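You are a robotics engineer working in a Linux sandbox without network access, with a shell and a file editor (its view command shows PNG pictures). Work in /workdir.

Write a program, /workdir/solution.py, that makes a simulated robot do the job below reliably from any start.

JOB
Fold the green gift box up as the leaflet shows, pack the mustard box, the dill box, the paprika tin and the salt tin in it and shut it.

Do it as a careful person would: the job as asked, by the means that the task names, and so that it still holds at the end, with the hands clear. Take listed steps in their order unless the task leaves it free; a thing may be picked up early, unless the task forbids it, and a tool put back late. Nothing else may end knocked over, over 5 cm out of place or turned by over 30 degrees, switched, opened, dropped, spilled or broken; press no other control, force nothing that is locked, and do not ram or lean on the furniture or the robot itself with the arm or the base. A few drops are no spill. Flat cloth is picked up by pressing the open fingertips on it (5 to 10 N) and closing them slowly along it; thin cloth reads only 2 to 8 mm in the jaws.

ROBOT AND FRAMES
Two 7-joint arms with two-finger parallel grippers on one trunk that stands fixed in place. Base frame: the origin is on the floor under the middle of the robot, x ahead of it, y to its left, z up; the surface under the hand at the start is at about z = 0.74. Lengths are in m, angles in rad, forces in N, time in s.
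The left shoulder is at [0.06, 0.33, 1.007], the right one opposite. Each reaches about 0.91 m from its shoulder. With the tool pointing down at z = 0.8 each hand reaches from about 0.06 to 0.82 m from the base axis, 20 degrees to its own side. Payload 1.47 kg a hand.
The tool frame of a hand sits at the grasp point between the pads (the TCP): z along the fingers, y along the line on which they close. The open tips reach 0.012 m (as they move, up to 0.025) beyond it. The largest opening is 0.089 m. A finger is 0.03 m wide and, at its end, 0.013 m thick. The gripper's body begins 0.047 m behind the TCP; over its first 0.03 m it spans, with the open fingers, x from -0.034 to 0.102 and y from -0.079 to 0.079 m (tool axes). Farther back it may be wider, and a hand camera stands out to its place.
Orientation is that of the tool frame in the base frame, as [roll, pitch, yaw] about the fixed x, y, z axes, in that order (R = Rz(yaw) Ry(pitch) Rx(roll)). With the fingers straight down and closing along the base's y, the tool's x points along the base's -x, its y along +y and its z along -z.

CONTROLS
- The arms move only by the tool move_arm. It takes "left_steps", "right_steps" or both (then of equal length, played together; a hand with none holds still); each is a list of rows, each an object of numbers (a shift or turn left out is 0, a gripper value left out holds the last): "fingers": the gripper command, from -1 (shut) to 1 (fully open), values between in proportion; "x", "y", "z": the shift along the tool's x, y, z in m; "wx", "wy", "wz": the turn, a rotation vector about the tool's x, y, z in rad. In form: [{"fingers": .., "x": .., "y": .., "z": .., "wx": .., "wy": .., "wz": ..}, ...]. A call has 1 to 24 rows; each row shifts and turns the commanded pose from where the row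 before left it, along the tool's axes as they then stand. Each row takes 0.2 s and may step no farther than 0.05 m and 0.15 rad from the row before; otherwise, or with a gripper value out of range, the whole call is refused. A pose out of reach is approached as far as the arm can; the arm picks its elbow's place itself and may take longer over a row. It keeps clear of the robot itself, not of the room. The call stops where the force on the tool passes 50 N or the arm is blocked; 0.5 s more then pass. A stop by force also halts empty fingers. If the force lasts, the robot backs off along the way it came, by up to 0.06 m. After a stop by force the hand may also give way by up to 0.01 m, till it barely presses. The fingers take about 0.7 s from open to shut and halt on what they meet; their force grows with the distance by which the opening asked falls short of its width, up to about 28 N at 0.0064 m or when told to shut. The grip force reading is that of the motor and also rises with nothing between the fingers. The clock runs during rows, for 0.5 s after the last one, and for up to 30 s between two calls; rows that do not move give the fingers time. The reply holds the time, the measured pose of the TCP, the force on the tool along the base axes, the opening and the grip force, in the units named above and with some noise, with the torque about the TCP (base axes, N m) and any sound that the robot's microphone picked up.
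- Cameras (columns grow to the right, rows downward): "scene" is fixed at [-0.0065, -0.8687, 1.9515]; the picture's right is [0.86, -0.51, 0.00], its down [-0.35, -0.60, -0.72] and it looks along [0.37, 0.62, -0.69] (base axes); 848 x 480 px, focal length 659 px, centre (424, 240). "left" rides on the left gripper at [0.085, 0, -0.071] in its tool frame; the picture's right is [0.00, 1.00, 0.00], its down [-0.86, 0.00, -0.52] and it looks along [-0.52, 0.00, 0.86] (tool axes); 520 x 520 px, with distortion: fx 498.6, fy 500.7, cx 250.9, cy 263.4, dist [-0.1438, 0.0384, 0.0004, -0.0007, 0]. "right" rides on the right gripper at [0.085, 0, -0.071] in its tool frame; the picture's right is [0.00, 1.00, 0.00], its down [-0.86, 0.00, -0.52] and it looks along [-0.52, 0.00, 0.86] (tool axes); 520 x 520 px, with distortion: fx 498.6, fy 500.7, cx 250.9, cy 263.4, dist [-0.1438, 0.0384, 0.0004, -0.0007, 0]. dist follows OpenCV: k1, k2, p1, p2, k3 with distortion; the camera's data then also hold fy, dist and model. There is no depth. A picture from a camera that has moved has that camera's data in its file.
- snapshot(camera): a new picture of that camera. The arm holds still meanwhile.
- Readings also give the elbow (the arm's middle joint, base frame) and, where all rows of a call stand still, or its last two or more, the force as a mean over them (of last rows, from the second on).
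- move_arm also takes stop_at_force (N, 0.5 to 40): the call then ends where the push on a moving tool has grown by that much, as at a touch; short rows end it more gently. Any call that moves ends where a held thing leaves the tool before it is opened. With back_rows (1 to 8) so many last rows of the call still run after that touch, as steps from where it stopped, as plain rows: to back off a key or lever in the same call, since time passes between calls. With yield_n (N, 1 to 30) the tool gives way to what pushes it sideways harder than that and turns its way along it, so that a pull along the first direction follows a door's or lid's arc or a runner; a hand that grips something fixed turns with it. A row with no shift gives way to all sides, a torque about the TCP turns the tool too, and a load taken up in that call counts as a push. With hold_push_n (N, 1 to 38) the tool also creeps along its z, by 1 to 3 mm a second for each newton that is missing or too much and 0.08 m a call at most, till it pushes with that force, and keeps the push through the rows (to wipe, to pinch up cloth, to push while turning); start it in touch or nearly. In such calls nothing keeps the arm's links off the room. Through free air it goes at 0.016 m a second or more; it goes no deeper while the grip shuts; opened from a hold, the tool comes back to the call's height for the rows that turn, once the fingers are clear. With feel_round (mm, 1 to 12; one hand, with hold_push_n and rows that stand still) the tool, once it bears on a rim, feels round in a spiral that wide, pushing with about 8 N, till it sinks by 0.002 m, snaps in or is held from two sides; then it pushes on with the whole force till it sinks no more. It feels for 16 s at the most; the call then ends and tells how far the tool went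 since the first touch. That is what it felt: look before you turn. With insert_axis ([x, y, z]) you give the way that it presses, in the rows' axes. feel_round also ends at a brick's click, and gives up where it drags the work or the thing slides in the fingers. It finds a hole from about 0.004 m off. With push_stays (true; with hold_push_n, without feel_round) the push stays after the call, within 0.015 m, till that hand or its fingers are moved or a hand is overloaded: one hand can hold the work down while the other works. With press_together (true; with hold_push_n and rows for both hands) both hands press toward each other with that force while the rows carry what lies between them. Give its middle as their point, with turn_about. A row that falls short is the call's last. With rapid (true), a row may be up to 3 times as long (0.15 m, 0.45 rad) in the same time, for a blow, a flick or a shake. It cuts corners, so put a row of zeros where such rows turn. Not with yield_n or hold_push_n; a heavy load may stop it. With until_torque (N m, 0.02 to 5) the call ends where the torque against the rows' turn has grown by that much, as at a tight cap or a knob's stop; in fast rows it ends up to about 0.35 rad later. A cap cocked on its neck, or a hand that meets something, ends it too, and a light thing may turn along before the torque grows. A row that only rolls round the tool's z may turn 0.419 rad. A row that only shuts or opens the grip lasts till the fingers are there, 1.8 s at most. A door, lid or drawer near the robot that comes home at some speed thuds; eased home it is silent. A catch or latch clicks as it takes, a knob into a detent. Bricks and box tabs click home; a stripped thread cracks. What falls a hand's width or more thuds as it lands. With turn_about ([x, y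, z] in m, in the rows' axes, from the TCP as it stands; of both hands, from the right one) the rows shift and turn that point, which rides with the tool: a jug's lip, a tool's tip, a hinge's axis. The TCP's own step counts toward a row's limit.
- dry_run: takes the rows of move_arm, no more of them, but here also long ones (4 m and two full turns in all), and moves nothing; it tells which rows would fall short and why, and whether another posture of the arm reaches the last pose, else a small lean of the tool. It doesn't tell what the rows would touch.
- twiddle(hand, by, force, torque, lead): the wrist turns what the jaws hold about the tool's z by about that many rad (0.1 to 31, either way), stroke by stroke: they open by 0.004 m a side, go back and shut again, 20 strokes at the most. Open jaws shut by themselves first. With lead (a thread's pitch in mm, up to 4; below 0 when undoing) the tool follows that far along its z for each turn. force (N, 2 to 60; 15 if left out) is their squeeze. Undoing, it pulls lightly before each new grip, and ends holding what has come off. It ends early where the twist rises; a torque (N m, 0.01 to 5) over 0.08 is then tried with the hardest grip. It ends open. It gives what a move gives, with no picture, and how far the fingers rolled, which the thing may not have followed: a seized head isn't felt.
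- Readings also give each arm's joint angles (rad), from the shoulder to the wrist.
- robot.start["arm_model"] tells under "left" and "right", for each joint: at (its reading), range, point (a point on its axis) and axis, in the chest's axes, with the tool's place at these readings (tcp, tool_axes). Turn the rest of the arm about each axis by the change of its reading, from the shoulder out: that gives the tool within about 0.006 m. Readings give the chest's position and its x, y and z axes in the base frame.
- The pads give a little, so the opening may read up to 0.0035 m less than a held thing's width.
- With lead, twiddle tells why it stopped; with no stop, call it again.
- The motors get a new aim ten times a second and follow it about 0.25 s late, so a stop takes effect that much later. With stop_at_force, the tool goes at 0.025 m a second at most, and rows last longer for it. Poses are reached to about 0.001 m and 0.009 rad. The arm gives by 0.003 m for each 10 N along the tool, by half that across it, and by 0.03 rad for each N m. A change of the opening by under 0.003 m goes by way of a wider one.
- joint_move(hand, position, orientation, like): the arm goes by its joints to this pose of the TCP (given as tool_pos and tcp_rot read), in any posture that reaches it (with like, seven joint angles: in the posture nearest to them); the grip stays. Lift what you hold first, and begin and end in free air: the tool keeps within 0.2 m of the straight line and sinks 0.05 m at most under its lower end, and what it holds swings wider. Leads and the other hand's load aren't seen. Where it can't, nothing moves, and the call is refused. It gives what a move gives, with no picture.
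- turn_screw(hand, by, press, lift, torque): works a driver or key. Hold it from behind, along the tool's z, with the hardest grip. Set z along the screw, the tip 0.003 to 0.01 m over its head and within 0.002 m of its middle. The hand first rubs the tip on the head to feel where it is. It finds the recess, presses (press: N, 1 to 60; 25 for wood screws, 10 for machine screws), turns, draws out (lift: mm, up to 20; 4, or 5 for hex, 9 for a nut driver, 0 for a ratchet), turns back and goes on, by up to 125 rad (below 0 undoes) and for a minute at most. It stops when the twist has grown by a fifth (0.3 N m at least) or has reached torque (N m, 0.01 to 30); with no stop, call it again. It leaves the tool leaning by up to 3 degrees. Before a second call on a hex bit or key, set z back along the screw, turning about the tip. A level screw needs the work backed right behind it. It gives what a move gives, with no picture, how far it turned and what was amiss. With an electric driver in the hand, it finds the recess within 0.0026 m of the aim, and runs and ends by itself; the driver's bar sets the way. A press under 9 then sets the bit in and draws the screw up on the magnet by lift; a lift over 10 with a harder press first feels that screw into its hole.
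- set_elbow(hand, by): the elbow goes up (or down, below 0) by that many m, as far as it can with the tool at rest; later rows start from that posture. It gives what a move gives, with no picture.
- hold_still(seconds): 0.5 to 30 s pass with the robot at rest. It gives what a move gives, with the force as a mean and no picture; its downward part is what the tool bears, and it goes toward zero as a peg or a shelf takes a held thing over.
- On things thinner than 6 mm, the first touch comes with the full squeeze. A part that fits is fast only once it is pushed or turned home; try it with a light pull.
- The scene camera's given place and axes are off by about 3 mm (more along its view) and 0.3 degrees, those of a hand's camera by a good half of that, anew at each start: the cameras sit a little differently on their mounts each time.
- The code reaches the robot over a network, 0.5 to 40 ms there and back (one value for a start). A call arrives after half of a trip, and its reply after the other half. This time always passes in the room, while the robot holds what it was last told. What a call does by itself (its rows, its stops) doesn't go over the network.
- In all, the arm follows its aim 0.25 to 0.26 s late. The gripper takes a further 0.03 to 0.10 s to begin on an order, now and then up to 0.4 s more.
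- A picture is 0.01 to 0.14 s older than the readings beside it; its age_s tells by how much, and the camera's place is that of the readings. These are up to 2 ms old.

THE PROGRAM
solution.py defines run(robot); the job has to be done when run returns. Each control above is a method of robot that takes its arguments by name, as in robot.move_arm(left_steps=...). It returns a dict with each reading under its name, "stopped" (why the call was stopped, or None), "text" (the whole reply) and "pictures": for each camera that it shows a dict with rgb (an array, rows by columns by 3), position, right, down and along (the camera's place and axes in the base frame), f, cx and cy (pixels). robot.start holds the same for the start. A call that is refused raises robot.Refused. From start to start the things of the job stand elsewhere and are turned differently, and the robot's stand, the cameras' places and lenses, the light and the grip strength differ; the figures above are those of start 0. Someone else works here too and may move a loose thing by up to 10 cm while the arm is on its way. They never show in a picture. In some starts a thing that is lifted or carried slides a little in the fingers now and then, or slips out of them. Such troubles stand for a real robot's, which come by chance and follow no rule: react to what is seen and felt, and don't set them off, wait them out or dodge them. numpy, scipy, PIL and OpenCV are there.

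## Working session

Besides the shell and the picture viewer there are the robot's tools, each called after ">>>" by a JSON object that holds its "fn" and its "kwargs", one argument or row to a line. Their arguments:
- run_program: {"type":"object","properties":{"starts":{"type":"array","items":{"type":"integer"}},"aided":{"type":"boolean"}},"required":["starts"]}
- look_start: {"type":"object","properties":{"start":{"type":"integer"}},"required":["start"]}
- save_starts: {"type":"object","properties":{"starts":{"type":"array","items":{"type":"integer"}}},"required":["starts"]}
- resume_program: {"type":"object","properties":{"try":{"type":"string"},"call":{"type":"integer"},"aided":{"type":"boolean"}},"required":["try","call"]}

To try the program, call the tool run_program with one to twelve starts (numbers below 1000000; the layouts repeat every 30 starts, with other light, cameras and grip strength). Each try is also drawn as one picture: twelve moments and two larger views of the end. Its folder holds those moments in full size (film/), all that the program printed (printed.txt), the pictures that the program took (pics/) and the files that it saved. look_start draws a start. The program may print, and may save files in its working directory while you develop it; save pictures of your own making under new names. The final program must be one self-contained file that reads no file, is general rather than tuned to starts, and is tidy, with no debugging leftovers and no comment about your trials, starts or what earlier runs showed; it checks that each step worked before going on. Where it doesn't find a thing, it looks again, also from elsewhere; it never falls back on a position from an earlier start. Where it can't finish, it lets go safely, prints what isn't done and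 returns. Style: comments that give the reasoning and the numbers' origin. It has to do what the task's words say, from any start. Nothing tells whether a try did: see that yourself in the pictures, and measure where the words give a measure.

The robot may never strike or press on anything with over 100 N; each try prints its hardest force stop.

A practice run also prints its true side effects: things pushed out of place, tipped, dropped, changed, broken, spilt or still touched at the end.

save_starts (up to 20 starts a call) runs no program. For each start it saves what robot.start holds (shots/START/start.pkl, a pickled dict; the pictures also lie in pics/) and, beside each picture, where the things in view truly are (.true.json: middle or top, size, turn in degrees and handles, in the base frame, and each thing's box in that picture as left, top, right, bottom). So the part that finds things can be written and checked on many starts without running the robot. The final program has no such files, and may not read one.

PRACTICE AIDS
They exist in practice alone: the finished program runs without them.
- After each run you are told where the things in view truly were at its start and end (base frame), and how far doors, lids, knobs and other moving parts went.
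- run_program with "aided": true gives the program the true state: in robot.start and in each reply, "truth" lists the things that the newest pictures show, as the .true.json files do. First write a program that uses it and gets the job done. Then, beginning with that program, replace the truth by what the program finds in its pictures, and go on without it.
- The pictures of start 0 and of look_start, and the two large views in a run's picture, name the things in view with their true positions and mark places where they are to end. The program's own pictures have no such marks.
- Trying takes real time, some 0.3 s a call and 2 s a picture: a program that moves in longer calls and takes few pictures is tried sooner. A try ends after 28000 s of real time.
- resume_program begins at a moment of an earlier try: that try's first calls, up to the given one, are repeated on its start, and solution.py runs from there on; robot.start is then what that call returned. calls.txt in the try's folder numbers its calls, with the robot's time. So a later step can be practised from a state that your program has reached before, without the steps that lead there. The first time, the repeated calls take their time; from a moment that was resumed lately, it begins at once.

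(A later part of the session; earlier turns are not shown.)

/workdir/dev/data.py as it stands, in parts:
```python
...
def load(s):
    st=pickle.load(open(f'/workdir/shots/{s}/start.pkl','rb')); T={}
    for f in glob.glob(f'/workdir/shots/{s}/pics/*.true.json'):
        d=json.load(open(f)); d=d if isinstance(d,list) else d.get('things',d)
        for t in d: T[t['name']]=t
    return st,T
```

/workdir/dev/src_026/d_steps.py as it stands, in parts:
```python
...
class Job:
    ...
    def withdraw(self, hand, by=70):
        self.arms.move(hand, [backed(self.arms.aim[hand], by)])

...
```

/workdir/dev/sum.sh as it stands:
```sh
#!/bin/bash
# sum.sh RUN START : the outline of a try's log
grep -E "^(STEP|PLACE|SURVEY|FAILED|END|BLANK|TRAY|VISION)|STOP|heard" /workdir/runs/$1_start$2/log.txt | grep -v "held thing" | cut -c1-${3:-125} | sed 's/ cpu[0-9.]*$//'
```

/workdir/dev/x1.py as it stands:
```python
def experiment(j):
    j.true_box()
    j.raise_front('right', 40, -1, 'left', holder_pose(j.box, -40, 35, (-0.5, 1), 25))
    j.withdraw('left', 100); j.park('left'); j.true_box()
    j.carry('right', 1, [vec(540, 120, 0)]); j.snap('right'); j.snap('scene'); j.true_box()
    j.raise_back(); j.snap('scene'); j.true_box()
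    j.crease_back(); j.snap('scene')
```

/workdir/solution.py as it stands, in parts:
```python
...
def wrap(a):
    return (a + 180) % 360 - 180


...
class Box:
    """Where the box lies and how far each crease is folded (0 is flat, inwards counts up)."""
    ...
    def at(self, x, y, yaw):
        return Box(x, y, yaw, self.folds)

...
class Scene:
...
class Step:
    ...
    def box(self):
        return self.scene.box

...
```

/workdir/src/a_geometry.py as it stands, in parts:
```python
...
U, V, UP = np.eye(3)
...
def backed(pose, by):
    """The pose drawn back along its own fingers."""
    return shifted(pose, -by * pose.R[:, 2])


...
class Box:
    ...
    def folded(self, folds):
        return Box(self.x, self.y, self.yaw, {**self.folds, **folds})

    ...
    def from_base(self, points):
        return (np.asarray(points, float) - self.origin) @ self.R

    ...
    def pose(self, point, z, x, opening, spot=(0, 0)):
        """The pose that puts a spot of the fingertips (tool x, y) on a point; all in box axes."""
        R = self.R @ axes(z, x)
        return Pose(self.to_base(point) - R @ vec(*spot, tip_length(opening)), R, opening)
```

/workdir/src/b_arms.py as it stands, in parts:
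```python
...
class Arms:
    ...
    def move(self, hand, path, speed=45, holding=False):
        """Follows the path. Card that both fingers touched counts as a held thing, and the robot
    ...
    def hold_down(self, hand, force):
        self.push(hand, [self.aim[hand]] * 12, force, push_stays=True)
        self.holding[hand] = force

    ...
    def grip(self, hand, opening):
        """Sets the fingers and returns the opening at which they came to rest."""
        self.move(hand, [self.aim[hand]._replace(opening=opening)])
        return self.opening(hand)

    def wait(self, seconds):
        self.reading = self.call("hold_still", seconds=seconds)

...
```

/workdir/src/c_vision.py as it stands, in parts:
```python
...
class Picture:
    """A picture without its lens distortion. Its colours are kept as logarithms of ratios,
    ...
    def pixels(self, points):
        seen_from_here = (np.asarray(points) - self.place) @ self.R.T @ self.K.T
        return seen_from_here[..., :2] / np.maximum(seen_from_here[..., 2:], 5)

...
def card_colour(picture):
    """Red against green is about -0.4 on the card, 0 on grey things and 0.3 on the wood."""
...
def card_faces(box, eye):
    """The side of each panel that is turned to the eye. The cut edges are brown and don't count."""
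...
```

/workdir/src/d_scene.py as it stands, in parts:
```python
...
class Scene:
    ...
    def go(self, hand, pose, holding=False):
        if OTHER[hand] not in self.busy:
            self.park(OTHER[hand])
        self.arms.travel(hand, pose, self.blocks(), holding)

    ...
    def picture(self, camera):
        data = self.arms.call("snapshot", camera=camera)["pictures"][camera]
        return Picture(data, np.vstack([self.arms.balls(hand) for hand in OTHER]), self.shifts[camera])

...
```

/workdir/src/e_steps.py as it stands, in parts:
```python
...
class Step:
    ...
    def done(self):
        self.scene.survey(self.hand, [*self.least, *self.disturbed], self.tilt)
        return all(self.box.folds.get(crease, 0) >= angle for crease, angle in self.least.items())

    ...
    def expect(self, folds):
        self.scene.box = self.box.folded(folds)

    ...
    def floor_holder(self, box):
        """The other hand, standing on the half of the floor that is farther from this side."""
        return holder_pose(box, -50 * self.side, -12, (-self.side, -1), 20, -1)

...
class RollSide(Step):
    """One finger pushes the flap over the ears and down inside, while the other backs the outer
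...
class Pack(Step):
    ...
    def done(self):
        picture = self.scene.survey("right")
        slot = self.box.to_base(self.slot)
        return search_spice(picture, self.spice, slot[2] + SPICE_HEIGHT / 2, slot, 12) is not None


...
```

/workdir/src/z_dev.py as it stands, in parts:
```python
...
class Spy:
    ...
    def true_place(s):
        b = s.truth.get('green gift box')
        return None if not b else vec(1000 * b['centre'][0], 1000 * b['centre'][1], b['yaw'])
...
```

```bash
cd /workdir; for s in 0 20 13 29 6; do echo "== $s"; awk '/STEP lift the back/{f=1} /STEP fold in the left/{f=0} f' runs/031_start$s/log.txt | grep -v TEXT | grep -E "SURVEY|act:|walk|press_down|pinch|STOP" | sed 's/ H[-0-9]* / /' | cut -c1-130; done
```

```text
== 0
SURVEY 482,139,0 box 0,0,0,0  cpu0.3
90 t211 move<act:1241 l 2,49,184 F 0,1,0 o46 box 0,0,0,0 bw=88 l=10 tf=3
91 t214 move<act:1242 l 0,271,149 F 1,-1,0 o46 box 0,0,0,0 bw=36 l=1 tf=1
SURVEY 482,137,0 box 0,1,0,0 bw=36(36) cpu0.6
100 t234 move<walk:1280 l -1,58,159 F 0,0,2 o3 box -3,-14,-1,0 bw=78 l=10 tf=1
101 t237 move<walk:1281 l 0,-70,122 F -1,1,4 o3 box -2,-24,0,0 fw=87 bw=129 l=2 tf=-2
102 t239 move<walk:1282 l 3,-39,133 F -1,-5,19 o6 box 1,-14,-1,0 bw=138 rbe=-2 l=-26 lbe=-2 tf=-15
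103 t240 move<press_down_to:1284 l 3,-14,131 F -3,-6,21 o6 box 1,12,-1,0 bw=141 rbe=-8 l=-30 lbe=-8
104 t241 move<press_down_to:1284 l 3,-16,129 F -1,-6,23 o6 box 1,12,-1,0 bw=144 rbe=-14 l=-33 lbe=-14
105 t242 move<press_down_to:1284 l 3,-17,126 F -4,-8,26 o6 box 1,12,-1,0 bw=146 rbe=-20 l=-36 lbe=-20
106 t243 move<press_down_to:1284 l 3,-18,125 F -3,-8,27 o6 box 1,12,-1,0 bw=148 rbe=-26 l=-39 lbe=-26
107 t244 move<press_down_to:1284 l 3,-17,123 F -4,-7,29 o6 box 1,12,-1,0 bw=150 rbe=-32 l=-41 lbe=-32 tf=-14
108 t246 move<press_down_to:1284 l 3,-17,122 F -3,-7,28 o6 box 1,12,-1,0 bw=152 rbe=-39 l=-44 lbe=-39
109 t247 move<press_down_to:1284 l 3,-18,119 F -4,-7,26 o5 box 1,12,-1,0 bw=156 rbe=-52 l=-48 lbe=-52 tf=-13
110 t248 move<press_down_to:1284 l 3,-16,114 F -4,-5,23 o5 box 1,12,-1,0 bw=161 rbe=-71 l=-56 lbe=-71 tf=-11
111 t254 wait<press_down_to:1284 l 3,-15,113 F -4,-6,23 o5 box 2,13,-1,0 bw=162 rbe=-78 l=-58 lbe=-78
112 t257 move<walk:1285 l -1,83,155 F 0,-1,-1 o3 box -4,7,-1,0 bw=99 rbe=-44 low=-2 l=-27 lbe=-44 tf=-0
SURVEY 479,117,-1 box 0,1,0,0 bw=89(94) l=-26(-27) lbe=-40(-44) rbe=-42(-44) cpu1.2
== 20
SURVEY 529,141,0 box 0,-1,0,0  cpu0.3
77 t193 move<act:1241 l 1,50,182 F 0,1,1 o46 box 0,-2,0,0 bw=88 l=10 tf=3
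78 t196 move<act:1242 l 0,271,147 F 1,0,0 o46 box 0,-2,0,0 bw=38 l=1 tf=1
SURVEY 529,140,0 box 0,-1,0,0 bw=38(38) cpu0.6
87 t217 move<walk:1280 l 1,56,159 F 0,1,3 o3 box 2,-16,0,0 bw=79 l=9
88 t220 move<walk:1281 l 1,-72,123 F -1,1,3 o3 box 2,-26,0,0 fw=86 bw=128 l=3 tf=-2
89 t222 move<walk:1282 l 3,-40,131 F 0,-4,15 o7 box 5,-7,0,0 bw=136 l=-18 tf=-21
90 t223 move<press_down_to:1284 l 3,-16,129 F 1,-6,16 o7 box 5,19,0,0 bw=137 rbe=-3 lbe=-3 l=-20
91 t224 move<press_down_to:1284 l 4,-17,128 F 1,-8,20 o7 box 5,19,0,0 bw=139 rbe=-6 lbe=-6 l=-22
92 t225 move<press_down_to:1284 l 4,-20,125 F -2,-10,22 o7 box 5,19,0,0 bw=142 rbe=-10 lbe=-10 l=-24 tf=-22
93 t226 move<press_down_to:1284 l 4,-12,113 F 2,-3,12 o9 box 5,44,0,0 bw=143 rbe=-15 lbe=-15 l=-15 tf=-33
94 t232 wait<press_down_to:1284 l 4,-13,113 F 1,-5,11 o9 box 5,45,0,0 rbe=-16 lbe=-16 l=-14 tf=-34
95 t235 move<walk:1285 l 1,82,160 F -3,1,9 o4 box 3,24,0,0 bw=100 rbe=-4 lbe=-4 l=-18 tf=-13
SURVEY 532,116,0 box 0,0,0,0 bw=89(82) l=-26(-9) lbe=-4(-4) rbe=-6(?) cpu2.0
== 13
SURVEY 480,138,0 box 0,1,0,0  cpu0.4
80 t189 move<act:1241 l 1,49,185 F -1,1,-1 o46 box 0,0,0,0 bw=88 l=10 tf=3
81 t192 move<act:1242 l 0,271,148 F 0,-1,0 o46 box 0,0,0,0 bw=38 l=1 tf=1
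SURVEY 480,138,0 box 0,-1,0,0 bw=39(38) cpu0.6
90 t212 move<walk:1280 l 0,56,159 F 1,0,2 o3 box 1,-14,0,0 bw=80 l=9 tf=1
91 t215 move<walk:1281 l 0,-70,122 F 0,1,2 o3 box 1,-24,1,0 fw=83 bw=128 l=3 tf=-2
92 t217 move<walk:1282 l 3,-39,131 F 0,-4,17 o7 box 4,-8,0,0 bw=135 l=-19 tf=-20
93 t218 move<press_down_to:1284 l 3,-16,129 F -2,-7,18 o7 box 4,18,0,0 rbe=-3 bw=138 l=-22 lbe=-3
94 t219 move<press_down_to:1284 l 3,-17,127 F -2,-8,21 o7 box 4,18,0,0 rbe=-7 bw=140 l=-24 lbe=-7
95 t220 move<press_down_to:1284 l 3,-19,125 F -2,-9,23 o7 box 4,18,0,0 rbe=-12 bw=143 l=-26 lbe=-12 tf=-22
96 t221 move<press_down_to:1284 l 5,-15,117 F 1,-7,19 o8 box 5,35,1,0 rbe=-16 bw=144 l=-20 lbe=-16 tf=-28
97 t228 wait<press_down_to:1284 l 3,-12,112 F 0,-3,11 o9 box 4,46,0,0 rbe=-18 l=-14 lbe=-18 tf=-34
98 t231 move<walk:1285 l 1,83,159 F -3,1,10 o4 box 2,22,0,0 rbe=-6 bw=99 l=-18 lbe=-6 tf=-12
SURVEY 481,110,0 box 1,0,0,0 bw=93(82) l=-33(-8) lbe=-7(-6) rbe=-8(?) cpu1.8
== 29
SURVEY 584,139,0 box -1,0,0,0  cpu0.3
75 t180 move<act:1241 l 0,50,183 F -1,1,-1 o46 box -1,0,0,0 bw=88 l=10 tf=3
76 t182 move<act:1242 l -1,271,146 F 0,-1,0 o46 box -1,0,0,0 bw=36 l=1 tf=1
SURVEY 583,139,0 box 0,-1,0,0 bw=36(36) cpu0.7
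85 t201 move<walk:1280 l 1,57,160 F 1,-1,1 o3 box 1,-15,0,1 bw=77 l=10
86 t204 move<walk:1281 l 1,-70,124 F 1,1,3 o3 box 1,-27,0,0 bw=127 l=3 fw=87 tf=-2
87 t206 move<walk:1282 l 1,-40,136 F -3,-4,19 o4 box 1,-27,0,0 lbe=-2 bw=138 l=-34 tf=-8 rbe=-2
88 t207 move<press_down_to:1284 l 2,-15,134 F -5,-4,21 o4 box 1,-1,0,0 lbe=-8 bw=141 l=-38 rbe=-8
89 t208 move<press_down_to:1284 l 1,-16,131 F -6,-4,24 o4 box 1,-1,0,0 lbe=-16 bw=145 l=-42 tf=-8 rbe=-16
90 t209 move<press_down_to:1284 l 1,-17,129 F -7,-5,27 o4 box 1,-1,0,0 lbe=-23 bw=147 l=-46 rbe=-23
91 t210 move<press_down_to:1284 l 2,-16,127 F -8,-3,27 o4 box 1,-1,0,0 lbe=-30 bw=150 l=-49 tf=-6 rbe=-30
92 t211 move<press_down_to:1284 l 2,-17,125 F -8,-4,28 o4 box 1,-1,0,0 lbe=-37 bw=152 l=-51 rbe=-37
93 t212 move<press_down_to:1284 l 2,-16,123 F -9,-4,26 o4 box 1,-1,0,0 lbe=-49 bw=155 l=-56 tf=-5 rbe=-49
94 t213 move<press_down_to:1284 l 2,-15,117 F -7,-4,23 o3 box 1,-1,0,0 lbe=-69 bw=161 l=-63 tf=-3 rbe=-69
95 t220 wait<press_down_to:1284 l 2,-14,116 F -5,-2,20 o3 box 2,-1,0,0 lbe=-78 bw=162 l=-66 rbe=-78
96 t223 move<walk:1285 l 0,82,155 F -1,0,0 o3 box -1,8,0,0 lbe=-43 bw=100 low=-1 l=-29 tf=0 rbe=-43
SURVEY 583,121,0 box 0,-1,0,0 bw=92(93) l=-26(-30) lbe=-41(-43) rbe=-43(-43) cpu1.6
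== 6
SURVEY 528,139,-1 box 1,1,1,0  cpu0.4
95 t213 move<act:1241 l 0,50,183 F 1,1,0 o46 box 1,1,1,0 bw=88 l=10 tf=3
96 t216 move<act:1242 l 0,270,148 F 0,0,0 o46 box 1,1,1,0 bw=37 l=1 tf=1
SURVEY 528,138,-1 box 1,1,1,0 bw=36(36) cpu0.6
105 t236 move<walk:1280 l 0,56,159 F -1,-1,2 o3 box -1,-14,0,1 bw=78 l=10 tf=1
106 t239 move<walk:1281 l 0,-70,123 F 0,0,3 o3 box -1,-29,0,0 fw=88 bw=127 l=3 tf=-1
107 t240 move<walk:1282 l 3,-39,134 F 0,-3,18 o5 box 1,-23,0,0 lbe=-2 bw=137 rbe=-2 l=-32 tf=-11
108 t241 move<press_down_to:1284 l 3,-14,132 F -2,-5,19 o5 box 1,3,0,0 lbe=-7 bw=141 rbe=-7 l=-35
109 t242 move<press_down_to:1284 l 3,-15,129 F -4,-5,23 o5 box 1,3,0,0 lbe=-14 bw=144 rbe=-14 l=-39
110 t244 move<press_down_to:1284 l 3,-16,127 F -4,-5,27 o4 box 1,3,0,0 lbe=-21 bw=147 rbe=-21 l=-42 tf=-9
111 t245 move<press_down_to:1284 l 3,-16,125 F -5,-6,28 o4 box 1,3,0,0 lbe=-28 bw=149 rbe=-28 l=-46
112 t246 move<press_down_to:1284 l 3,-17,124 F -6,-5,28 o4 box 1,3,0,0 lbe=-34 bw=151 rbe=-34 l=-48 tf=-8
113 t247 move<press_down_to:1284 l 3,-16,121 F -6,-4,26 o4 box 1,3,0,0 lbe=-44 bw=154 rbe=-44 l=-51 tf=-8
114 t248 move<press_down_to:1284 l 3,-15,117 F -4,-3,24 o4 box 1,3,0,0 lbe=-60 bw=158 rbe=-60 l=-58 tf=-6
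115 t255 wait<press_down_to:1284 l 3,-12,114 F -2,-2,18 o4 box 1,3,0,0 lbe=-78 bw=162 rbe=-78 l=-64 tf=-4
116 t257 move<walk:1285 l -1,83,154 F 0,0,0 o3 box -4,7,0,1 low=-2 lbe=-43 bw=99 rbe=-43 l=-28 tf=-0
SURVEY 523,117,-2 box 0,2,1,0 bw=90(93) l=-25(-28) lbe=-40(-43) rbe=-42(-43) cpu1.6
```

```bash
cd /workdir; awk '/STEP lift the back/{f=1} f' runs/031_start16/log.txt | grep -v TEXT | cut -c1-130 | sed -n 1,24p; for s in 29 6 13; do echo == $s; dev/sum.sh 031 $s 130 | awk '/STEP fold in the left/{f=1} /STEP roll/{f=0} f'; done
```

```text
STEP lift the back wall call 46 cpu29
47 t125 move<travel:1238 r 3,-10,85 F 1,1,-1 o0 H0 box -1,0,-1,0 
48 t126 move<travel:1238 r -2,-12,56 F 0,0,0 o0 H-0 box -1,0,-1,0 
49 snap right picture_<reach 
50 t128 move<reach:1238 r 0,9,11 F 1,0,0 o0 H0 box -1,0,-1,0 
51 t131 push<hold_down:1238 r -1,8,9 F -1,0,23 o0 H-0 box -1,0,-1,0 
52 t133 move<travel:1239 l -1,305,62 F 0,0,1 o46 H21 box -1,0,-1,0 
53 snap left picture_<reach 
54 t134 move<reach:1239 l -1,303,12 F 0,1,0 o46 H21 box -1,0,-1,0 
55 t135 move<find_edge:1240 l 1,306,5 F 0,-1,0 o46 H21 box -1,0,-1,0 
56 t136 touch<find_edge:1240 l 0,306,0 F -1,-1,0 o46 H22 box -1,0,-1,0 
57 t138 push<find_edge:1240 l 1,300,0 F 0,1,1 o46 H22 box -1,0,-1,0 
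58 t140 push<find_edge:1240 l 0,300,0 F 0,3,0 o46 H22 box -1,0,-1,0 
59 t141 push<push:1240 l 0,299,9 F 0,1,0 o46 H22 box -1,0,-1,0 
60 t143 push<push:1240 l 4,293,4 F 0,1,0 o46 H22 box -1,0,-1,0 
61 t145 push<push:1240 l 5,271,19 F 0,0,0 o46 H21 box -1,0,-1,0 
62 t146 move<get_under:1240 l 0,260,20 F -1,-1,0 o46 H22 box -1,0,-1,0 
63 t150 move<act:1241 l 1,50,185 F 1,1,0 o46 H22 box -1,0,0,0 
64 t153 move<act:1242 l -1,269,147 F 0,0,-1 o46 H22 box -1,0,0,0 
65 t155 move<withdraw:1245 r -8,-34,79 F -1,0,0 o0 H1 box -1,-1,-1,0 
66 t159 move<travel:0 r -442,-406,277 F 1,-1,1 o0 H-0 box -1,-1,-1,0 
67 t163 move<travel:0 l -2,52,388 F 0,0,0 o88 H-0 box -1,-1,-1,0 
68 snap left picture_<look_at 
SURVEY 525,139,34 box -1,0,-1,0 bw=-0(-0) cpu0.7
== 29
STEP fold in the left ears call 100
PLACE 561,140,-90
FAILED the box is not to be seen, or not in the shape that it should have
SURVEY 561,140,-90 box -1,0,0,0 
VISION-ERR the box is not to be seen, or not in the shape that it should have {}
SURVEY 563,144,-89 box 3,-3,0,0 lfe=87(87) lbe=87(87)
STEP fold in the right ears call 150
SURVEY 563,138,-89 box -4,-4,1,0 rfe=86(89) rbe=87(88)
STEP lift the right side wall call 183
SURVEY 562,147,-88 box 5,-4,0,0 row=38(?)
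VISION-ERR None {}
== 6
STEP fold in the left ears call 120
PLACE 530,160,-90
SURVEY 536,154,-90 box -4,-5,0,0 
VISION-ERR None {}
SURVEY 532,161,-90 box 3,-3,1,0 lfe=87(86) lbe=88(85)
STEP fold in the right ears call 169
SURVEY 532,154,-89 box -4,-4,0,0 rfe=87(87) rbe=88(89)
STEP lift the right side wall call 200
SURVEY 533,153,-89 box -6,-6,0,0 row=-2(?)
VISION-ERR None {}
== 13
STEP fold in the left ears call 102
PLACE 482,300,-90
FAILED the box is not to be seen, or not in the shape that it should have
SURVEY 482,300,-90 box -1,0,0,0 
VISION-ERR the box is not to be seen, or not in the shape that it should have {}
SURVEY 485,301,-90 box 0,-4,0,0 lfe=87(88) lbe=87(87)
STEP fold in the right ears call 152
SURVEY 485,301,-90 box 1,-4,1,0 rfe=86(87) rbe=87(88)
STEP lift the right side wall call 179
SURVEY 485,299,-89 box -1,-4,0,0 row=44(?)
```

```bash
cd /workdir; ls -t dev/x*.py | head -3; cat dev/x6.py | head -40; cat dev/smoke_exp.py; python - <<'E'
import pickle,numpy as np
np.set_printoptions(precision=2,suppress=True)
s=pickle.load(open('runs/031_start0/states.pkl','rb')); print(list(s)); print(s[193])
E
for s in 0 29; do awk '/STEP lift the back/{f=1} /STEP crease/{f=0} f' runs/031_start$s/log.txt | grep -E "find_edge|push<push|get_under" | cut -c1-130; done; awk '/STEP lift the right/{f=1} /STEP roll/{f=0} f' runs/031_start6/log.txt | grep -E "find_edge|push<push|get_under|SURVEY" | cut -c1-130
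```

```text
dev/x6.py
dev/x5.py
dev/x4.py
def experiment(spy):
    scene = Scene(spy); arms = scene.arms; out = []
    hand, spots = {4: ('left', [(500, 400), (690, 330), (600, 150)]), 13: ('right', [(500, -430), (700, -420), (620, 20)])}[START]
    for (x, y), lean in zip(spots * 2, (0, 0, 0, 25, 25, 25)):
        z = leaning(vec(0, SIDE_OF[hand], 0), lean); R = axes(z, U)
        tipz = TABLE + 3 + 8 * sin(lean) + 4
        pose = Pose(vec(x, y, tipz) - R[:, 2] * 24.5, R, 0)
        if arms.chains[hand].solve(pose) is None: continue
        scene.go(hand, backed(pose, 40)); arms.move(hand, [pose], 15); arms.move(hand, [pose])
        aim = arms.aim[hand]
        for d in ((0, 0, 0), (-3, 0, -14), (-6, 0, -26), (-11, 0, -26), (-6, 4, -26), (-6, -4, -26), (0, 0, 0)):
            goal = shifted(aim, vec(*d)); last = arms.aim[hand]
            arms.send(hand, arms.steps(hand, [goal], 4) + [goal] * 2); arms.aim[hand] = goal
            out.append((hand, goal.p, goal.R, {k: v for k, v in arms.reading.items() if k.startswith(hand)}))
        arms.move(hand, [backed(pose, 60)])
    pickle.dump((out, spy.start['arm_model'], spy.start['chest position'], spy.start['chest axes']), open('c.pkl', 'wb'))
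# runs the dev build's experiment on the kinematic stand-in
import sys,os; sys.path.insert(0,'/workdir/dev')
from fake import Fake
for a in sys.argv[1:]:
    d='/tmp/smoke_start'+a; os.makedirs(d,exist_ok=True); os.chdir(d); os.system('rm -f *')
    S={}; exec(compile(open('/workdir/solution.py').read(),'solution.py','exec'),S); f=Fake(S,int(a)%30); S['run'](f); print(a,'t',f.r['t']); os.system('grep FAILED log.txt')
[18, 64, 95, 116, 152, 178, 193, 213, 234]
{'box': (np.float64(482.91886692737575), np.float64(302.3065792503858), np.float64(-92.76611395452673), {'front': np.float64(88.10551223967126), ('front ear', -1): np.float64(87.44729296011407), ('front ear', 1): np.float64(86.94230094985356), 'back': np.float64(89.49685025625959), 'lid': np.float64(-26.370466073542055), ('back ear', -1): np.float64(87.0), ('back ear', 1): np.float64(87.0780347500222), ('outer', 1): np.float64(42.63334539447779)}), 'edge': np.float64(384.0), 'tray': array([ 666.63, -179.26,   27.  ]), 'spices': {'mustard box': array([ 735.75, -184.76,   32.  ]), 'dill box': array([ 594.75, -175.76,   32.  ]), 'paprika tin': array([ 632.25, -241.76,   22.  ]), 'salt tin': array([ 699.75, -118.76,   23.  ])}, 'shifts': {'left': array([ 0.73, -0.69,  0.6 ]), 'right': array([-1.72,  0.13, -4.04]), 'scene': array([0., 0., 0.])}, 'busy': {'left'}, 'left': 9, 'holding': {'left': array([ -0.,  -0., -22.])}}
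82 t196 move<find_edge:1240 l 0,304,4 F 0,-1,-1 o46 H22 box 0,0,0,0 
83 t197 touch<find_edge:1240 l 0,305,0 F 0,0,0 o46 H23 box 0,0,0,0 
84 t199 push<find_edge:1240 l 0,300,0 F 1,3,1 o46 H23 box 0,0,0,0 
85 t200 push<find_edge:1240 l 0,300,0 F 1,3,0 o46 H22 box 0,0,0,0 
86 t202 push<push:1240 l -1,298,10 F 0,3,0 o46 H24 box 0,0,0,0 bw=2 l=2
87 t203 push<push:1240 l 5,300,3 F 0,3,0 o46 H23 box 0,0,0,0 
88 t205 push<push:1240 l 4,280,15 F -1,0,0 o46 H22 box 0,0,0,0 bw=6 l=5 tf=2
89 t207 move<get_under:1240 l -1,262,17 F 1,0,0 o46 H24 box 0,0,0,0 bw=7 l=6
67 t165 move<find_edge:1240 l 0,305,6 F 0,0,0 o46 H24 box -1,0,0,0 
68 t166 touch<find_edge:1240 l 0,305,0 F 0,0,-1 o46 H21 box -1,0,0,0 
69 t168 push<find_edge:1240 l 0,299,1 F -1,3,2 o46 H23 box -1,1,0,0 
70 t170 push<find_edge:1240 l 0,299,1 F 0,4,0 o46 H22 box -1,0,0,0 
71 t171 push<push:1240 l -1,299,9 F 0,2,0 o46 H22 box -1,0,0,0 bw=2 l=2
72 t173 push<push:1240 l 4,299,4 F 1,3,0 o46 H23 box -1,0,0,0 
73 t175 push<push:1240 l 3,278,16 F 0,0,0 o46 H22 box -1,0,0,0 bw=6 l=6 tf=2
74 t176 move<get_under:1240 l 0,262,19 F 0,1,0 o46 H24 box -1,0,0,0 bw=7
209 t458 move<find_edge:1353 r 251,-1,5 F -1,1,0 o46 H22 box -4,-4,0,0 
210 t460 touch<find_edge:1353 r 252,0,0 F 0,0,0 o46 H24 box -4,-4,0,0 
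211 t462 push<find_edge:1353 r 242,0,0 F 1,0,1 o46 H22 box -4,-4,0,0 
212 t463 push<find_edge:1353 r 241,0,0 F 6,1,1 o46 H22 box -4,-4,0,0 
213 t465 push<push:1353 r 240,0,10 F 2,2,0 o46 H21 box -4,-4,0,0 row=4 rwt=3 riw=3
214 t466 push<push:1353 r 240,-4,4 F 5,0,0 o46 H23 box -4,-4,0,0 
215 t468 push<push:1353 r 219,-4,17 F 0,0,-1 o46 H22 box -5,-4,0,0 row=11 rwt=7 riw=7
216 t470 move<get_under:1353 r 208,0,18 F 0,1,-1 o46 H23 box -5,-4,0,0 row=12
SURVEY 533,153,-89 box -6,-6,0,0 row=-2(?) cpu4.0
```

```bash
cd /workdir; grep -E "BLANK|find_edge|push<push|get_under|SURVEY|STEP" runs/031_start16/log.txt | cut -c1-120 | sed -n '1p;14,50p'
```

```text
BLANK 527,138,35 box -1,1,0,0 edge 384.0 [ 1.   0.1 -0.7] [-2.8  0.2 -0.3] cpu6
60 t143 push<push:1240 l 4,293,4 F 0,1,0 o46 H22 box -1,0,-1,0 
61 t145 push<push:1240 l 5,271,19 F 0,0,0 o46 H21 box -1,0,-1,0 
62 t146 move<get_under:1240 l 0,260,20 F -1,-1,0 o46 H22 box -1,0,-1,0 
SURVEY 525,139,34 box -1,0,-1,0 bw=-0(-0) cpu0.7
77 t180 move<find_edge:1240 l 0,305,5 F 1,0,0 o46 H23 box -1,0,-1,0 
78 t181 touch<find_edge:1240 l 0,305,0 F -1,1,1 o46 H23 box -1,0,-1,0 
79 t183 push<find_edge:1240 l 1,300,0 F 1,3,4 o46 H22 box -1,0,-1,0 
80 t185 push<find_edge:1240 l 1,300,0 F -1,5,2 o46 H23 box -1,0,-1,0 
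81 t186 push<push:1240 l -1,299,9 F 0,1,1 o46 H23 box -1,0,-1,0 
82 t188 push<push:1240 l 4,293,4 F 0,-1,0 o46 H23 box -1,0,-1,0 
83 t190 push<push:1240 l 5,272,20 F 0,0,0 o46 H22 box -1,0,-1,0 
84 t191 move<get_under:1240 l 1,259,18 F -1,0,0 o46 H23 box -1,0,-1,0 
SURVEY 525,138,33 box -1,2,0,0 bw=-0(0) cpu0.7
99 t224 move<find_edge:1240 l 0,304,6 F 1,-1,-1 o46 H24 box -1,2,0,0 
100 t226 touch<find_edge:1240 l 0,305,0 F 0,1,0 o46 H22 box -1,2,0,0 
101 t227 push<find_edge:1240 l 1,301,0 F 1,2,1 o46 H23 box -1,2,0,0 
102 t229 push<find_edge:1240 l 1,301,0 F 1,5,0 o46 H22 box -1,2,0,0 
103 t230 push<push:1240 l 0,300,10 F 0,0,0 o46 H22 box -1,2,0,0 bw=2 l=2
104 t232 push<push:1240 l 5,293,4 F 0,0,0 o46 H21 box -1,2,0,0 bw=0 l=-0
105 t234 push<push:1240 l 6,270,20 F 1,1,0 o46 H24 box -1,2,0,0 
106 t236 move<get_under:1240 l -1,261,18 F 1,0,0 o46 H22 box -1,2,0,0 
SURVEY 524,138,33 box -1,1,0,0 bw=0(0) cpu0.5
121 t268 move<find_edge:1240 l 0,305,5 F 0,1,0 o45 H23 box -1,1,0,0 
122 t269 touch<find_edge:1240 l 1,305,0 F -1,0,2 o45 H23 box -1,1,0,0 
123 t271 push<find_edge:1240 l 1,300,0 F 1,5,0 o45 H23 box -1,1,0,0 
124 t272 push<find_edge:1240 l 1,300,0 F 0,5,0 o45 H24 box -1,1,0,0 
125 t274 push<push:1240 l 0,300,10 F 0,1,0 o45 H23 box -1,1,0,0 
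126 t275 push<push:1240 l 5,298,4 F 0,0,-1 o45 H22 box -1,1,0,0 
127 t277 push<push:1240 l 7,275,19 F -1,0,0 o45 H23 box -1,1,0,0 
128 t278 move<get_under:1240 l 0,261,18 F 0,0,1 o45 H22 box -1,1,0,0 
SURVEY 524,137,33 box -1,1,0,0 bw=0(0) cpu0.4
```

View /workdir/runs/031_start16/film.png

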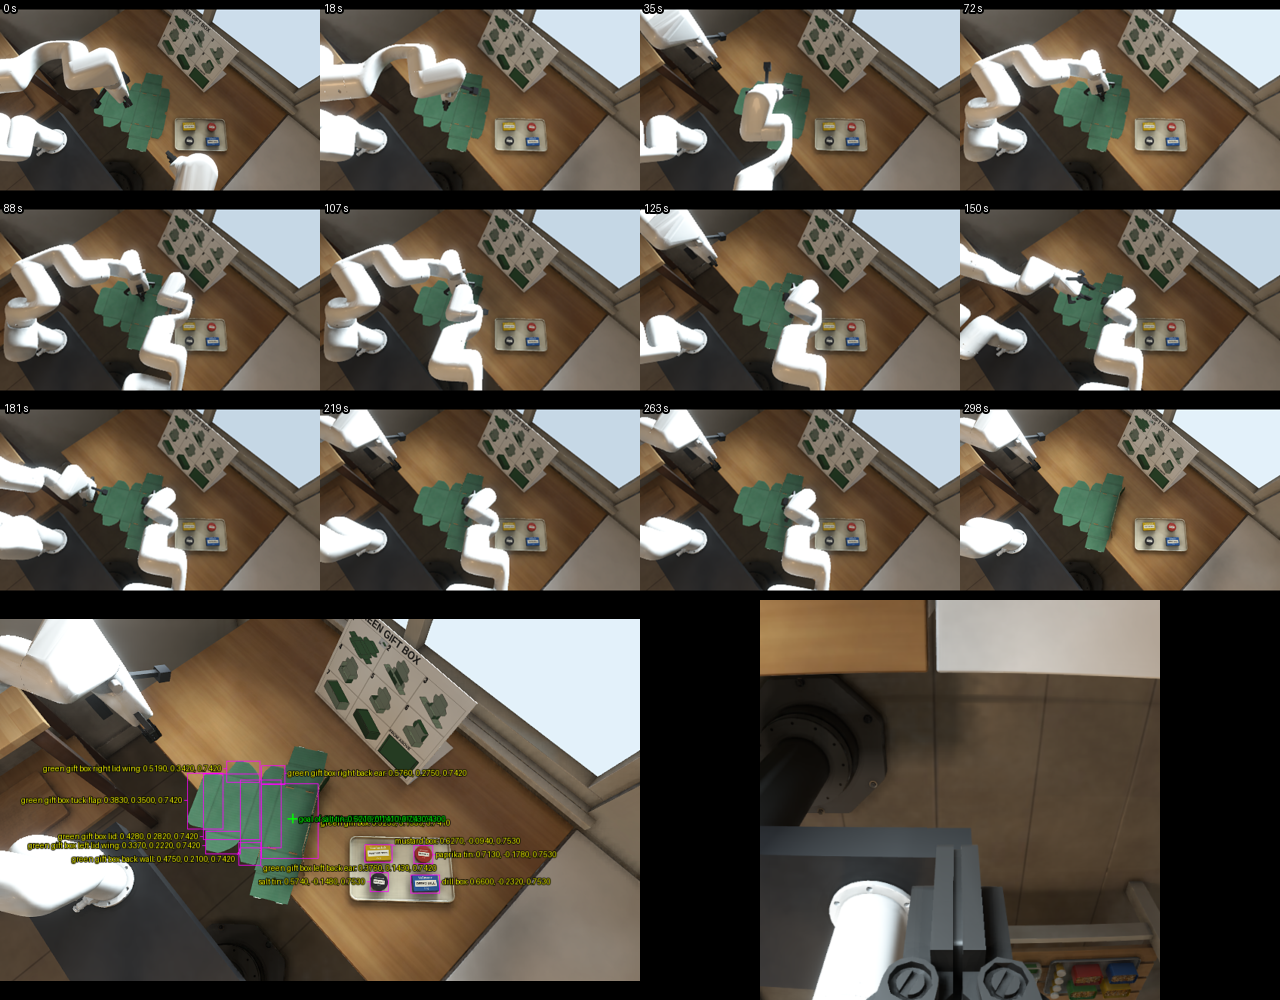

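```bash
cd /workdir; python - <<'E'
import pickle
K=pickle.load(open('runs/031_start0/kept.pkl','rb'))
for k in K:
    if 150<k['n']<240: print(k['n'],k['camera'],' '.join(''.join(w[0] for w in n.split()) for n in k['fresh']))
E
cat > dev/restore.py <<'E'
def restore(spy, path, call):
    st = RESTORE[call]
    scene = Scene(spy)
    scene.box = Box(*st['box']); scene.edge = st['edge']; scene.tray = st['tray']; scene.spices = dict(st['spices']); scene.shifts = dict(st['shifts']); scene.busy = set(st['busy'])
    scene.arms.holding = dict(st['holding']); scene.arms.unsure = set(st['holding'])
    return scene
E
cat > dev/mkres.py <<'E'
# mkres.py RUNDIR CALL... : writes dev/res.py with the saved states
import pickle,sys,numpy as np
s=pickle.load(open('/workdir/runs/%s/states.pkl'%sys.argv[1],'rb'))
def plain(v):
    if isinstance(v,np.ndarray): return 'ARR%r'%(v.tolist(),)
    if isinstance(v,dict): return {k:plain(x) for k,x in v.items()}
    if isinstance(v,tuple): return tuple(plain(x) for x in v)
    if isinstance(v,np.floating): return float(v)
    return v
import re
txt=re.sub(r"'ARR(\[[^']*\])'",r'np.array(\1)',repr({int(c):plain(s[int(c)]) for c in sys.argv[2:]}))
open('/workdir/dev/res.py','w').write('RESTORE = '+txt+'\n'+'''
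def restore(spy, call):
    st = RESTORE[call]
    scene = Scene(spy)
    scene.box = Box(*st['box']); scene.edge = st['edge']; scene.tray = st['tray']; scene.spices = dict(st['spices']); scene.shifts = dict(st['shifts']); scene.busy = set(st['busy'])
    scene.arms.holding = dict(st['holding']); scene.arms.unsure = set(st['holding'])
    return scene
def true_box(scene):
    p = scene.arms.robot.true_place(); scene.box = scene.box.at(p[0], p[1], scene.box.yaw + wrap(p[2] - scene.box.yaw))
''')
E
rm dev/restore.py; python dev/mkres.py 031_start0 193; cat > dev/mk.sh <<'E'
#!/bin/bash
# mk.sh [experiment.py ...] : dev build
cd /workdir; cat src/[a-h]_*.py src/y_fixed.py src/z_dev.py "$@" > solution.py; python -c "import ast;ast.parse(open('solution.py').read())"; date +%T
E
sed -n 190,196p runs/031_start0/calls.txt | cut -c1-150; cat dev/fake.py | head -60
```

```text
152 left ggb mb i db pt st fw bw row rfe rbe rwt l rlw lfe lbe
156 left ggb mb i db pt st lfe lbe fw low bw llw l lwt liw tf
160 right ggb mb i db pt st lfe lbe fw bw low rfe lwt l llw riw
178 right ggb mb i db pt st lfe lbe fw bw low lwt l llw rfe rbe
180 right ggb mb i db pt st lfe lbe fw bw low riw lwt rwt l llw
193 right ggb mb i db pt st lfe lbe fw bw low lwt l llw rfe rbe
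195 right ggb mb i db pt st lfe lbe fw bw low lwt riw l llw rfe
205 right ggb mb i db pt st lfe lbe fw bw low lwt l riw llw rfe
207 right ggb mb i db pt st lfe lbe fw rwt bw low riw rfe row rlw
213 right ggb mb i db pt st lfe lbe fw bw low lwt l riw llw rfe
217 right ggb mb i db pt st rwt riw rfe row rbe fw bw rlw l lfe
221 left ggb mb i db pt st riw row rfe rwt rbe fw bw liw lwt l
234 left ggb mb i db pt st riw row rfe rwt rbe fw bw l rlw lfe
236 left ggb mb i db pt st riw row rfe rwt rbe fw bw liw l rlw
190 425.5 s move_arm
191 427.9 s move_arm
192 430.6 s move_arm
193 430.6 s snapshot
194 434.8 s move_arm
195 434.8 s snapshot
196 436.1 s move_arm
# kinematic stand-in for the robot: checks reach and row limits offline
import pickle, numpy as np, cv2, json, glob, os, sys
from scipy.spatial.transform import Rotation as Rot
class Fake:
    class Refused(Exception): pass
    def __init__(s, S, start):
        s.S=S; s.start=pickle.load(open(f'/workdir/shots/{start}/start.pkl','rb')); s.r={k:v for k,v in s.start.items() if k not in('pictures',)}
        T={}
        for f in glob.glob(f'/workdir/shots/{start}/pics/*.true.json'):
            d=json.load(open(f)); d=d if isinstance(d,list) else d.get('things',d)
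            for t in d: T[t['name']]=t
        s.T=T
        if os.environ.get('AIDED'): s.start['truth']=list(T.values())
        s.ch={h:S['Chain'](s.start['arm_model'][h],s.start['chest position'],s.start['chest axes']) for h in('left','right')}
        s.trace=[]; s.hook=None; s.hands=float(os.environ.get("HANDS",12))
    def move_arm(s,left_steps=None,right_steps=None,**kw):
        for h,rows in(('left',left_steps),('right',right_steps)):
            if not rows: continue
            assert len(rows)<=24
            p=np.array(s.r[h+'_tool_pos']);R=Rot.from_euler('xyz',s.r[h+'_tcp_rot']).as_matrix();q=np.array(s.r[h+'_joint angles'])
            for r in rows:
                d=np.array([r.get(k,0) for k in'xyz']);w=np.array([r.get('w'+k,0) for k in'xyz'])
                assert np.linalg.norm(d)<=0.05 and np.linalg.norm(w)<=0.15,(d,w)
                p=p+R@d;R=R@cv2.Rodrigues(w)[0]
                q1=s.ch[h].near(s.S['Pose'](p*1000,R),q)
                if q1 is None: print('  UNREACHABLE',h,p.round(3),q.round(2))
                else:
                    if np.abs(q1-q).max()>1.15: print('  jump',h,p.round(3),(q1-q).round(2))
                    q=q1
                if 'fingers' in r: s.r[h+'_opening']=(r['fingers']+1)*0.0445
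                s.r['t']+=0.2
                o='left' if h=='right' else 'right'
                g=s.S['gap_between'](s.ch[h].balls(q,s.r[h+'_opening']*1000),s.ch[o].balls(np.array(s.r[o+'_joint angles']),s.r[o+'_opening']*1000))
                if g<s.hands: print('  HANDS',h,'t%.0f'%s.r['t'],p.round(3),'gap %.0f'%g)
                if abs(q[6])>2.85: print('  J7',h,'t%.0f'%s.r['t'],q.round(2))
                if s.hook: s.hook(h,p*1000,R,s.r[h+'_opening']*1000,q)
            s.r[h+'_tool_pos']=p;s.r[h+'_tcp_rot']=Rot.from_matrix(R).as_euler('xyz');s.r[h+'_joint angles']=q
            s.r[h+'_ft_force']=[0,0,0.]
            if kw.get('push_stays'): s.r[h+'_ft_force']=[0,0,kw['hold_push_n']]
        s.r['t']+=0.5
        return dict(s.r,stopped=None,text='')
    def hold_still(s,seconds): s.r['t']+=seconds; return dict(s.r,stopped=None,text='')
    def snapshot(s,camera): return dict(pictures={camera:s.start['pictures'][camera]},text='')
```

```bash
cd /workdir; cat > dev/x7.py <<'E'
def experiment(spy):
    scene = restore(spy, 193); arms = scene.arms
    def roll(side, variant):
        step = RollSide(scene, side); hand = step.hand; box = scene.box
        step.hold_down(step.floor_holder(box), -22 * UP)
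        scene.go(hand, backed(step.pose(box, 215, 50), 60)); scene.busy.add(hand); scene.picture(hand)
        arms.move(hand, [step.pose(box, 215, 50)], 25)
        P = lambda *places: [step.pose(box, *p) for p in places]
        arms.move(hand, P((165, 55), (135, 75), (108, 88)), 10)
        for p in [(90, 90), (72, 92), (54, 80), (48, 65, 20, 62)]: arms.move(hand, P(p), 10)
        scene.picture(hand)
        down = [(48, 58, 17, 59), (49, 51, 14, 55), (52, 43, 10, 51), (57, 35, 7, 46), (63, 29, 3, 40), (70, 24, 0, 33),
                (76, 22, -1, 27), (82, 23, -2, 21), (86, 25, -2, 16), (90, 27, -2, 11)]
        for k, p in enumerate(down):
            arms.move(hand, P(p), 15)
            if k == 4: scene.picture(hand); arms.wait(3)
        arms.grip(hand, 0); scene.picture(hand); arms.grip(hand, 50)
        step.expect(dict.fromkeys(step.least, 90)); scene.withdraw(hand, 70); step.done()
    roll(1, 0)
E
dev/mk.sh dev/res.py dev/x7.py; OMP_NUM_THREADS=1 python dev/smoke_exp.py 0 2>&1 | tail -5
```

```text
16:43:01
    self.arms.travel(hand, pose, self.blocks())
    ~~~~~~~~~~~~~~~~^^^^^^^^^^^^^^^^^^^^^^^^^^^
  File "solution.py", line 472, in travel
    raise Failed(f"no free way for the {hand} hand to {goal.p.round()}")
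Failed: no free way for the right hand to [ 380. -440. 1040.]
```

>>> {"fn": "resume_program", "kwargs": {
  "try": "031_start0",
  "call": 193,
  "aided": true
}}

```text
start 0: the program ran to its end; ended at 500 s after 39 calls; force stops 1, the hardest at 50 N; side effects: none; picture: runs/032_start0/film.png
truly, at the start (base frame, m): green gift box middle [0.528, 0.245, 0.741], turned -97.0 degrees; mustard box middle [0.737, -0.185, 0.753], turned -148.0 degrees; green gift box inside top [0.532, 0.244, 0.743], turned -97.0 degrees; dill box middle [0.595, -0.175, 0.753], turned -148.0 degrees; paprika tin middle [0.631, -0.242, 0.753], turned -157.0 degrees; salt tin middle [0.7, -0.118, 0.753], turned -157.0 degrees; red napkin middle [0.566, -0.646, 0.762]; green gift box front wall middle [0.442, 0.256, 0.741], turned to 0.0 degrees (shut 90.0, open 0.0); green gift box right front ear middle [0.427, 0.137, 0.741], turned to -0.0 degrees (shut 90.0, open 0.0); green gift box right outer wall middle [0.511, 0.117, 0.741], turned to -0.0 degrees (shut 90.0, open 0.0); green gift box right wall top middle [0.507, 0.083, 0.741], turned to 0.0 degrees (shut 90.0, open 0.0); green gift box left front ear middle [0.458, 0.375, 0.741], turned to -0.0 degrees (shut 90.0, open 0.0); green gift box right inner wall middle [0.502, 0.05, 0.741], turned to 0.0 degrees (shut 90.0, open 0.0); green gift box back wall middle [0.614, 0.234, 0.741], turned to -0.0 degrees (shut 90.0, open 0.0); green gift box right back ear middle [0.597, 0.115, 0.741], turned to 0.0 degrees (shut 90.0, open 0.0); green gift box left outer wall middle [0.544, 0.373, 0.741], turned to -0.0 degrees (shut 90.0, open 0.0)
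truly, at the end (base frame, m): green gift box middle [0.467, 0.301, 0.741], turned -86.0 degrees; mustard box middle [0.737, -0.185, 0.753], turned -148.0 degrees; green gift box inside top [0.471, 0.301, 0.743], turned -86.0 degrees; dill box middle [0.595, -0.175, 0.753], turned -148.0 degrees; paprika tin middle [0.631, -0.242, 0.753], turned -157.0 degrees; salt tin middle [0.7, -0.118, 0.753], turned -157.0 degrees; green gift box left lid wing middle [0.549, 0.416, 0.849], turned to 0.9 degrees (shut 90.0, open 0.0); green gift box tuck flap middle [0.6, 0.311, 0.918], turned to 0.0 degrees (shut 90.0, open 0.0); green gift box lid middle [0.557, 0.307, 0.849], turned to -28.2 degrees (shut 90.0, open 0.0); green gift box left front ear middle [0.422, 0.392, 0.775], turned to 91.4 degrees (shut 90.0, open 0.0); green gift box left back ear middle [0.522, 0.424, 0.77], turned to -12.4 degrees (shut 90.0, open 0.0); green gift box left inner wall middle [0.452, 0.496, 0.743], turned to -0.0 degrees (shut 90.0, open 0.0); green gift box left wall top middle [0.455, 0.463, 0.742], turned to 0.7 degrees (shut 90.0, open 0.0); green gift box left outer wall middle [0.457, 0.429, 0.742], turned to 0.3 degrees (shut 90.0, open 0.0); green gift box front wall middle [0.404, 0.296, 0.771], turned to 77.9 degrees (shut 90.0, open 0.0); green gift box back wall middle [0.525, 0.305, 0.772], turned to 85.9 degrees (shut 90.0, open 0.0)
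truly, parts that move: green gift box front wall turns from 90 (shut) to 0 (open) degrees: 0 at the start, 0 to 153.5 on the way, 77.9 at the end; green gift box right front ear turns from 90 (shut) to 0 (open) degrees: -0 at the start, -49.7 to 162.4 on the way, 86.6 at the end; green gift box right outer wall turns from 90 (shut) to 0 (open) degrees: -0 at the start, -0.2 to 0.9 on the way, 0 at the end; green gift box right wall top turns from 90 (shut) to 0 (open) degrees: 0 at the start, 0 to 0 on the way, -0 at the end; green gift box left front ear turns from 90 (shut) to 0 (open) degrees: -0 at the start, -49.7 to 161 on the way, 91.4 at the end; green gift box right inner wall turns from 90 (shut) to 0 (open) degrees: 0 at the start, 0 to 0 on the way, -0 at the end; green gift box back wall turns from 90 (shut) to 0 (open) degrees: -0 at the start, -0 to 162.5 on the way, 85.9 at the end; green gift box right back ear turns from 90 (shut) to 0 (open) degrees: 0 at the start, -78.8 to 0.1 on the way, -44.4 at the end
```

```bash
cd /workdir; ls runs/032_start0 runs/032_start0/pics | head -30; cat dev/vv.py | head -40; cat dev/mont.py
```

```text
runs/032_start0:
calls.txt
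film
film.png
kept.pkl
log.txt
pics
printed.txt
solution.py

runs/032_start0/pics:
229_right.json
229_right.png
232_right.json
232_right.png
240_right.json
240_right.png
246_right.json
246_right.png
254_right.json
254_right.png
259_right.json
259_right.png
263_left.json
263_left.png
266_right.json
266_right.png
270_left.json
270_left.png
271_right.json
import sys,time; sys.path.insert(0,'/workdir/dev')
from v0 import *
for f in('b_arms','c_vision'): exec(open(f'/workdir/src/{f}.py').read(),S)
globals().update(S)
class R: pass
def overlay(data,P,faces,colour=None,label=''):
    im=cv2.undistort(np.ascontiguousarray(data['rgb'][...,::-1]),P.K,np.array(data.get('dist',np.zeros(5)),float))
    if colour is not None: im=np.dstack([(colour*255).astype(np.uint8)]*3)
    im[P.seen==0]=im[P.seen==0]//2+np.uint8([60,0,60])
    for f in faces: cv2.polylines(im,[np.round(16*P.pixels(f)).astype(np.int32)],True,(0,0,255),1,cv2.LINE_AA,4)
    cv2.putText(im,label,(4,16),0,0.5,(0,255,255)); return im
import sys,cv2,numpy as np
# usage: mont.py out cols scale files...
out,cols,sc=sys.argv[1],int(sys.argv[2]),float(sys.argv[3])
ims=[]
for f in sys.argv[4:]:
    im=cv2.imread(f); im=cv2.resize(im,None,fx=sc,fy=sc,interpolation=cv2.INTER_CUBIC if sc>1 else cv2.INTER_AREA)
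    cv2.putText(im,f.split('/')[-1][:-4],(4,16),0,0.5,(0,255,255),1); ims.append(im)
H=max(i.shape[0] for i in ims);W=max(i.shape[1] for i in ims)
ims=[cv2.copyMakeBorder(i,0,H-i.shape[0],0,W-i.shape[1],0) for i in ims]
while len(ims)%cols: ims.append(np.zeros_like(ims[0]))
cv2.imwrite(out,np.vstack([np.hstack(ims[i:i+cols]) for i in range(0,len(ims),cols)]))
```

```bash
cd /workdir; cat > dev/kp.py <<'E'
# kept pictures of a run, with the truth
import sys,os,glob,json,pickle,time,cv2,numpy as np
np.set_printoptions(precision=1,suppress=True,linewidth=170)
S={}
for f in sorted(glob.glob('/workdir/src/[a-f]_*.py')): exec(compile(open(f).read(),f,'exec'),S)
globals().update(S)
NAMES = {'front wall': 'front', 'back wall': 'back', 'lid': 'lid', 'tuck flap': 'tuck'}
for s_, n_ in ((-1, 'left'), (1, 'right')):
    for a_, b_ in (('front ear', 'front ear'), ('back ear', 'back ear'), ('lid wing', 'wing'), ('outer wall', 'outer'), ('wall top', 'strip'), ('inner wall', 'inner')):
        NAMES[n_ + ' ' + a_] = (b_, s_)
SHORT = {v: ''.join(w[0] for w in k.split()) for k, v in NAMES.items()}
def load(run):
    K=pickle.load(open(f'/workdir/runs/{run}/kept.pkl','rb'))
    F=sorted((f for f in glob.glob(f'/workdir/runs/{run}/pics/*.png') if not os.path.basename(f).startswith('000')),key=lambda f:int(os.path.basename(f).split('_')[0]))
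    if len(F)!=len(K): print('count differs',run,len(F),len(K))
    for k,f in zip(K,F): k['file']=f; k['run']=run
    return K
def data_of(k):
    d=json.load(open(k['file'][:-3]+'json')); d['rgb']=cv2.imread(k['file'])[...,::-1].copy(); return d
def pic(k): return Picture(data_of(k),k['balls'],k['state']['shifts'][k['camera']])
def believed(k): return Box(*k['state']['box'])
def truth(k):
    b=k['truth']['green gift box']; B=believed(k)
    return Box(1000*b['centre'][0],1000*b['centre'][1],B.yaw+wrap(b['yaw']-B.yaw),{**B.folds,**{NAMES[n]:t['now'] for n,t in k['truth'].items() if n in NAMES and 'now' in t}})
def err(B,T): return np.r_[T.from_base(B.origin)[:2],wrap(B.yaw-T.yaw)]
def overlay(k,boxes=(),colour=False,label=''):
    P=pic(k); im=np.clip(P.rgb[...,::-1]*1.3,0,255).astype(np.uint8).copy()
    if colour: im=np.dstack([(card_colour(P)*200).astype(np.uint8)]*3)
    im[P.seen==0]=im[P.seen==0]//2+np.uint8([40,0,40])
    for B,c in zip(boxes,((0,0,255),(0,255,255))):
        for f in card_faces(B,P.place): cv2.polylines(im,[np.round(16*P.pixels(f)).astype(np.int32)],True,c,1,cv2.LINE_AA,4)
    cv2.putText(im,'%s %d %s'%(k['run'][4:],k['n'],label),(4,16),0,0.5,(0,255,255)); return im
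def sheet(ims,cols,out='/workdir/dev/m.png',sc=1):
    ims=[cv2.resize(i,None,fx=sc,fy=sc,interpolation=cv2.INTER_AREA) for i in ims]
    while len(ims)%cols: ims.append(np.zeros_like(ims[0]))
    cv2.imwrite(out,np.vstack([np.hstack(ims[i:i+cols]) for i in range(0,len(ims),cols)]))
E
OMP_NUM_THREADS=1 python - <<'E'
import sys; sys.path.insert(0,'dev')
from kp import *
K=load('032_start0')
for k in K: print(k['n'],k['camera'],k['via'][1:4],k['file'][-14:])
k=K[4]; T=truth(k).folded({('outer',1):0,('back ear',1):-44,'lid':-28,('back ear',-1):-12,'back':86,'front':78})
sheet([overlay(k),overlay(k,[T],True)],2)
E
```

```text
count differs 032_start0 10 9
3 right ['experiment', 'run', '<module>'] /229_right.png
10 right ['experiment', 'run', '<module>'] /232_right.png
16 right ['experiment', 'run', '<module>'] /240_right.png
24 right ['experiment', 'run', '<module>'] /246_right.png
28 right ['survey', 'survey_', 'done'] /254_right.png
32 left ['survey', 'survey_', 'done'] /259_right.png
35 right ['survey', 'survey_', 'done'] s/263_left.png
38 left ['survey', 'survey_', 'done'] /266_right.png
39 right ['done', 'roll', 'experiment'] s/270_left.png
```

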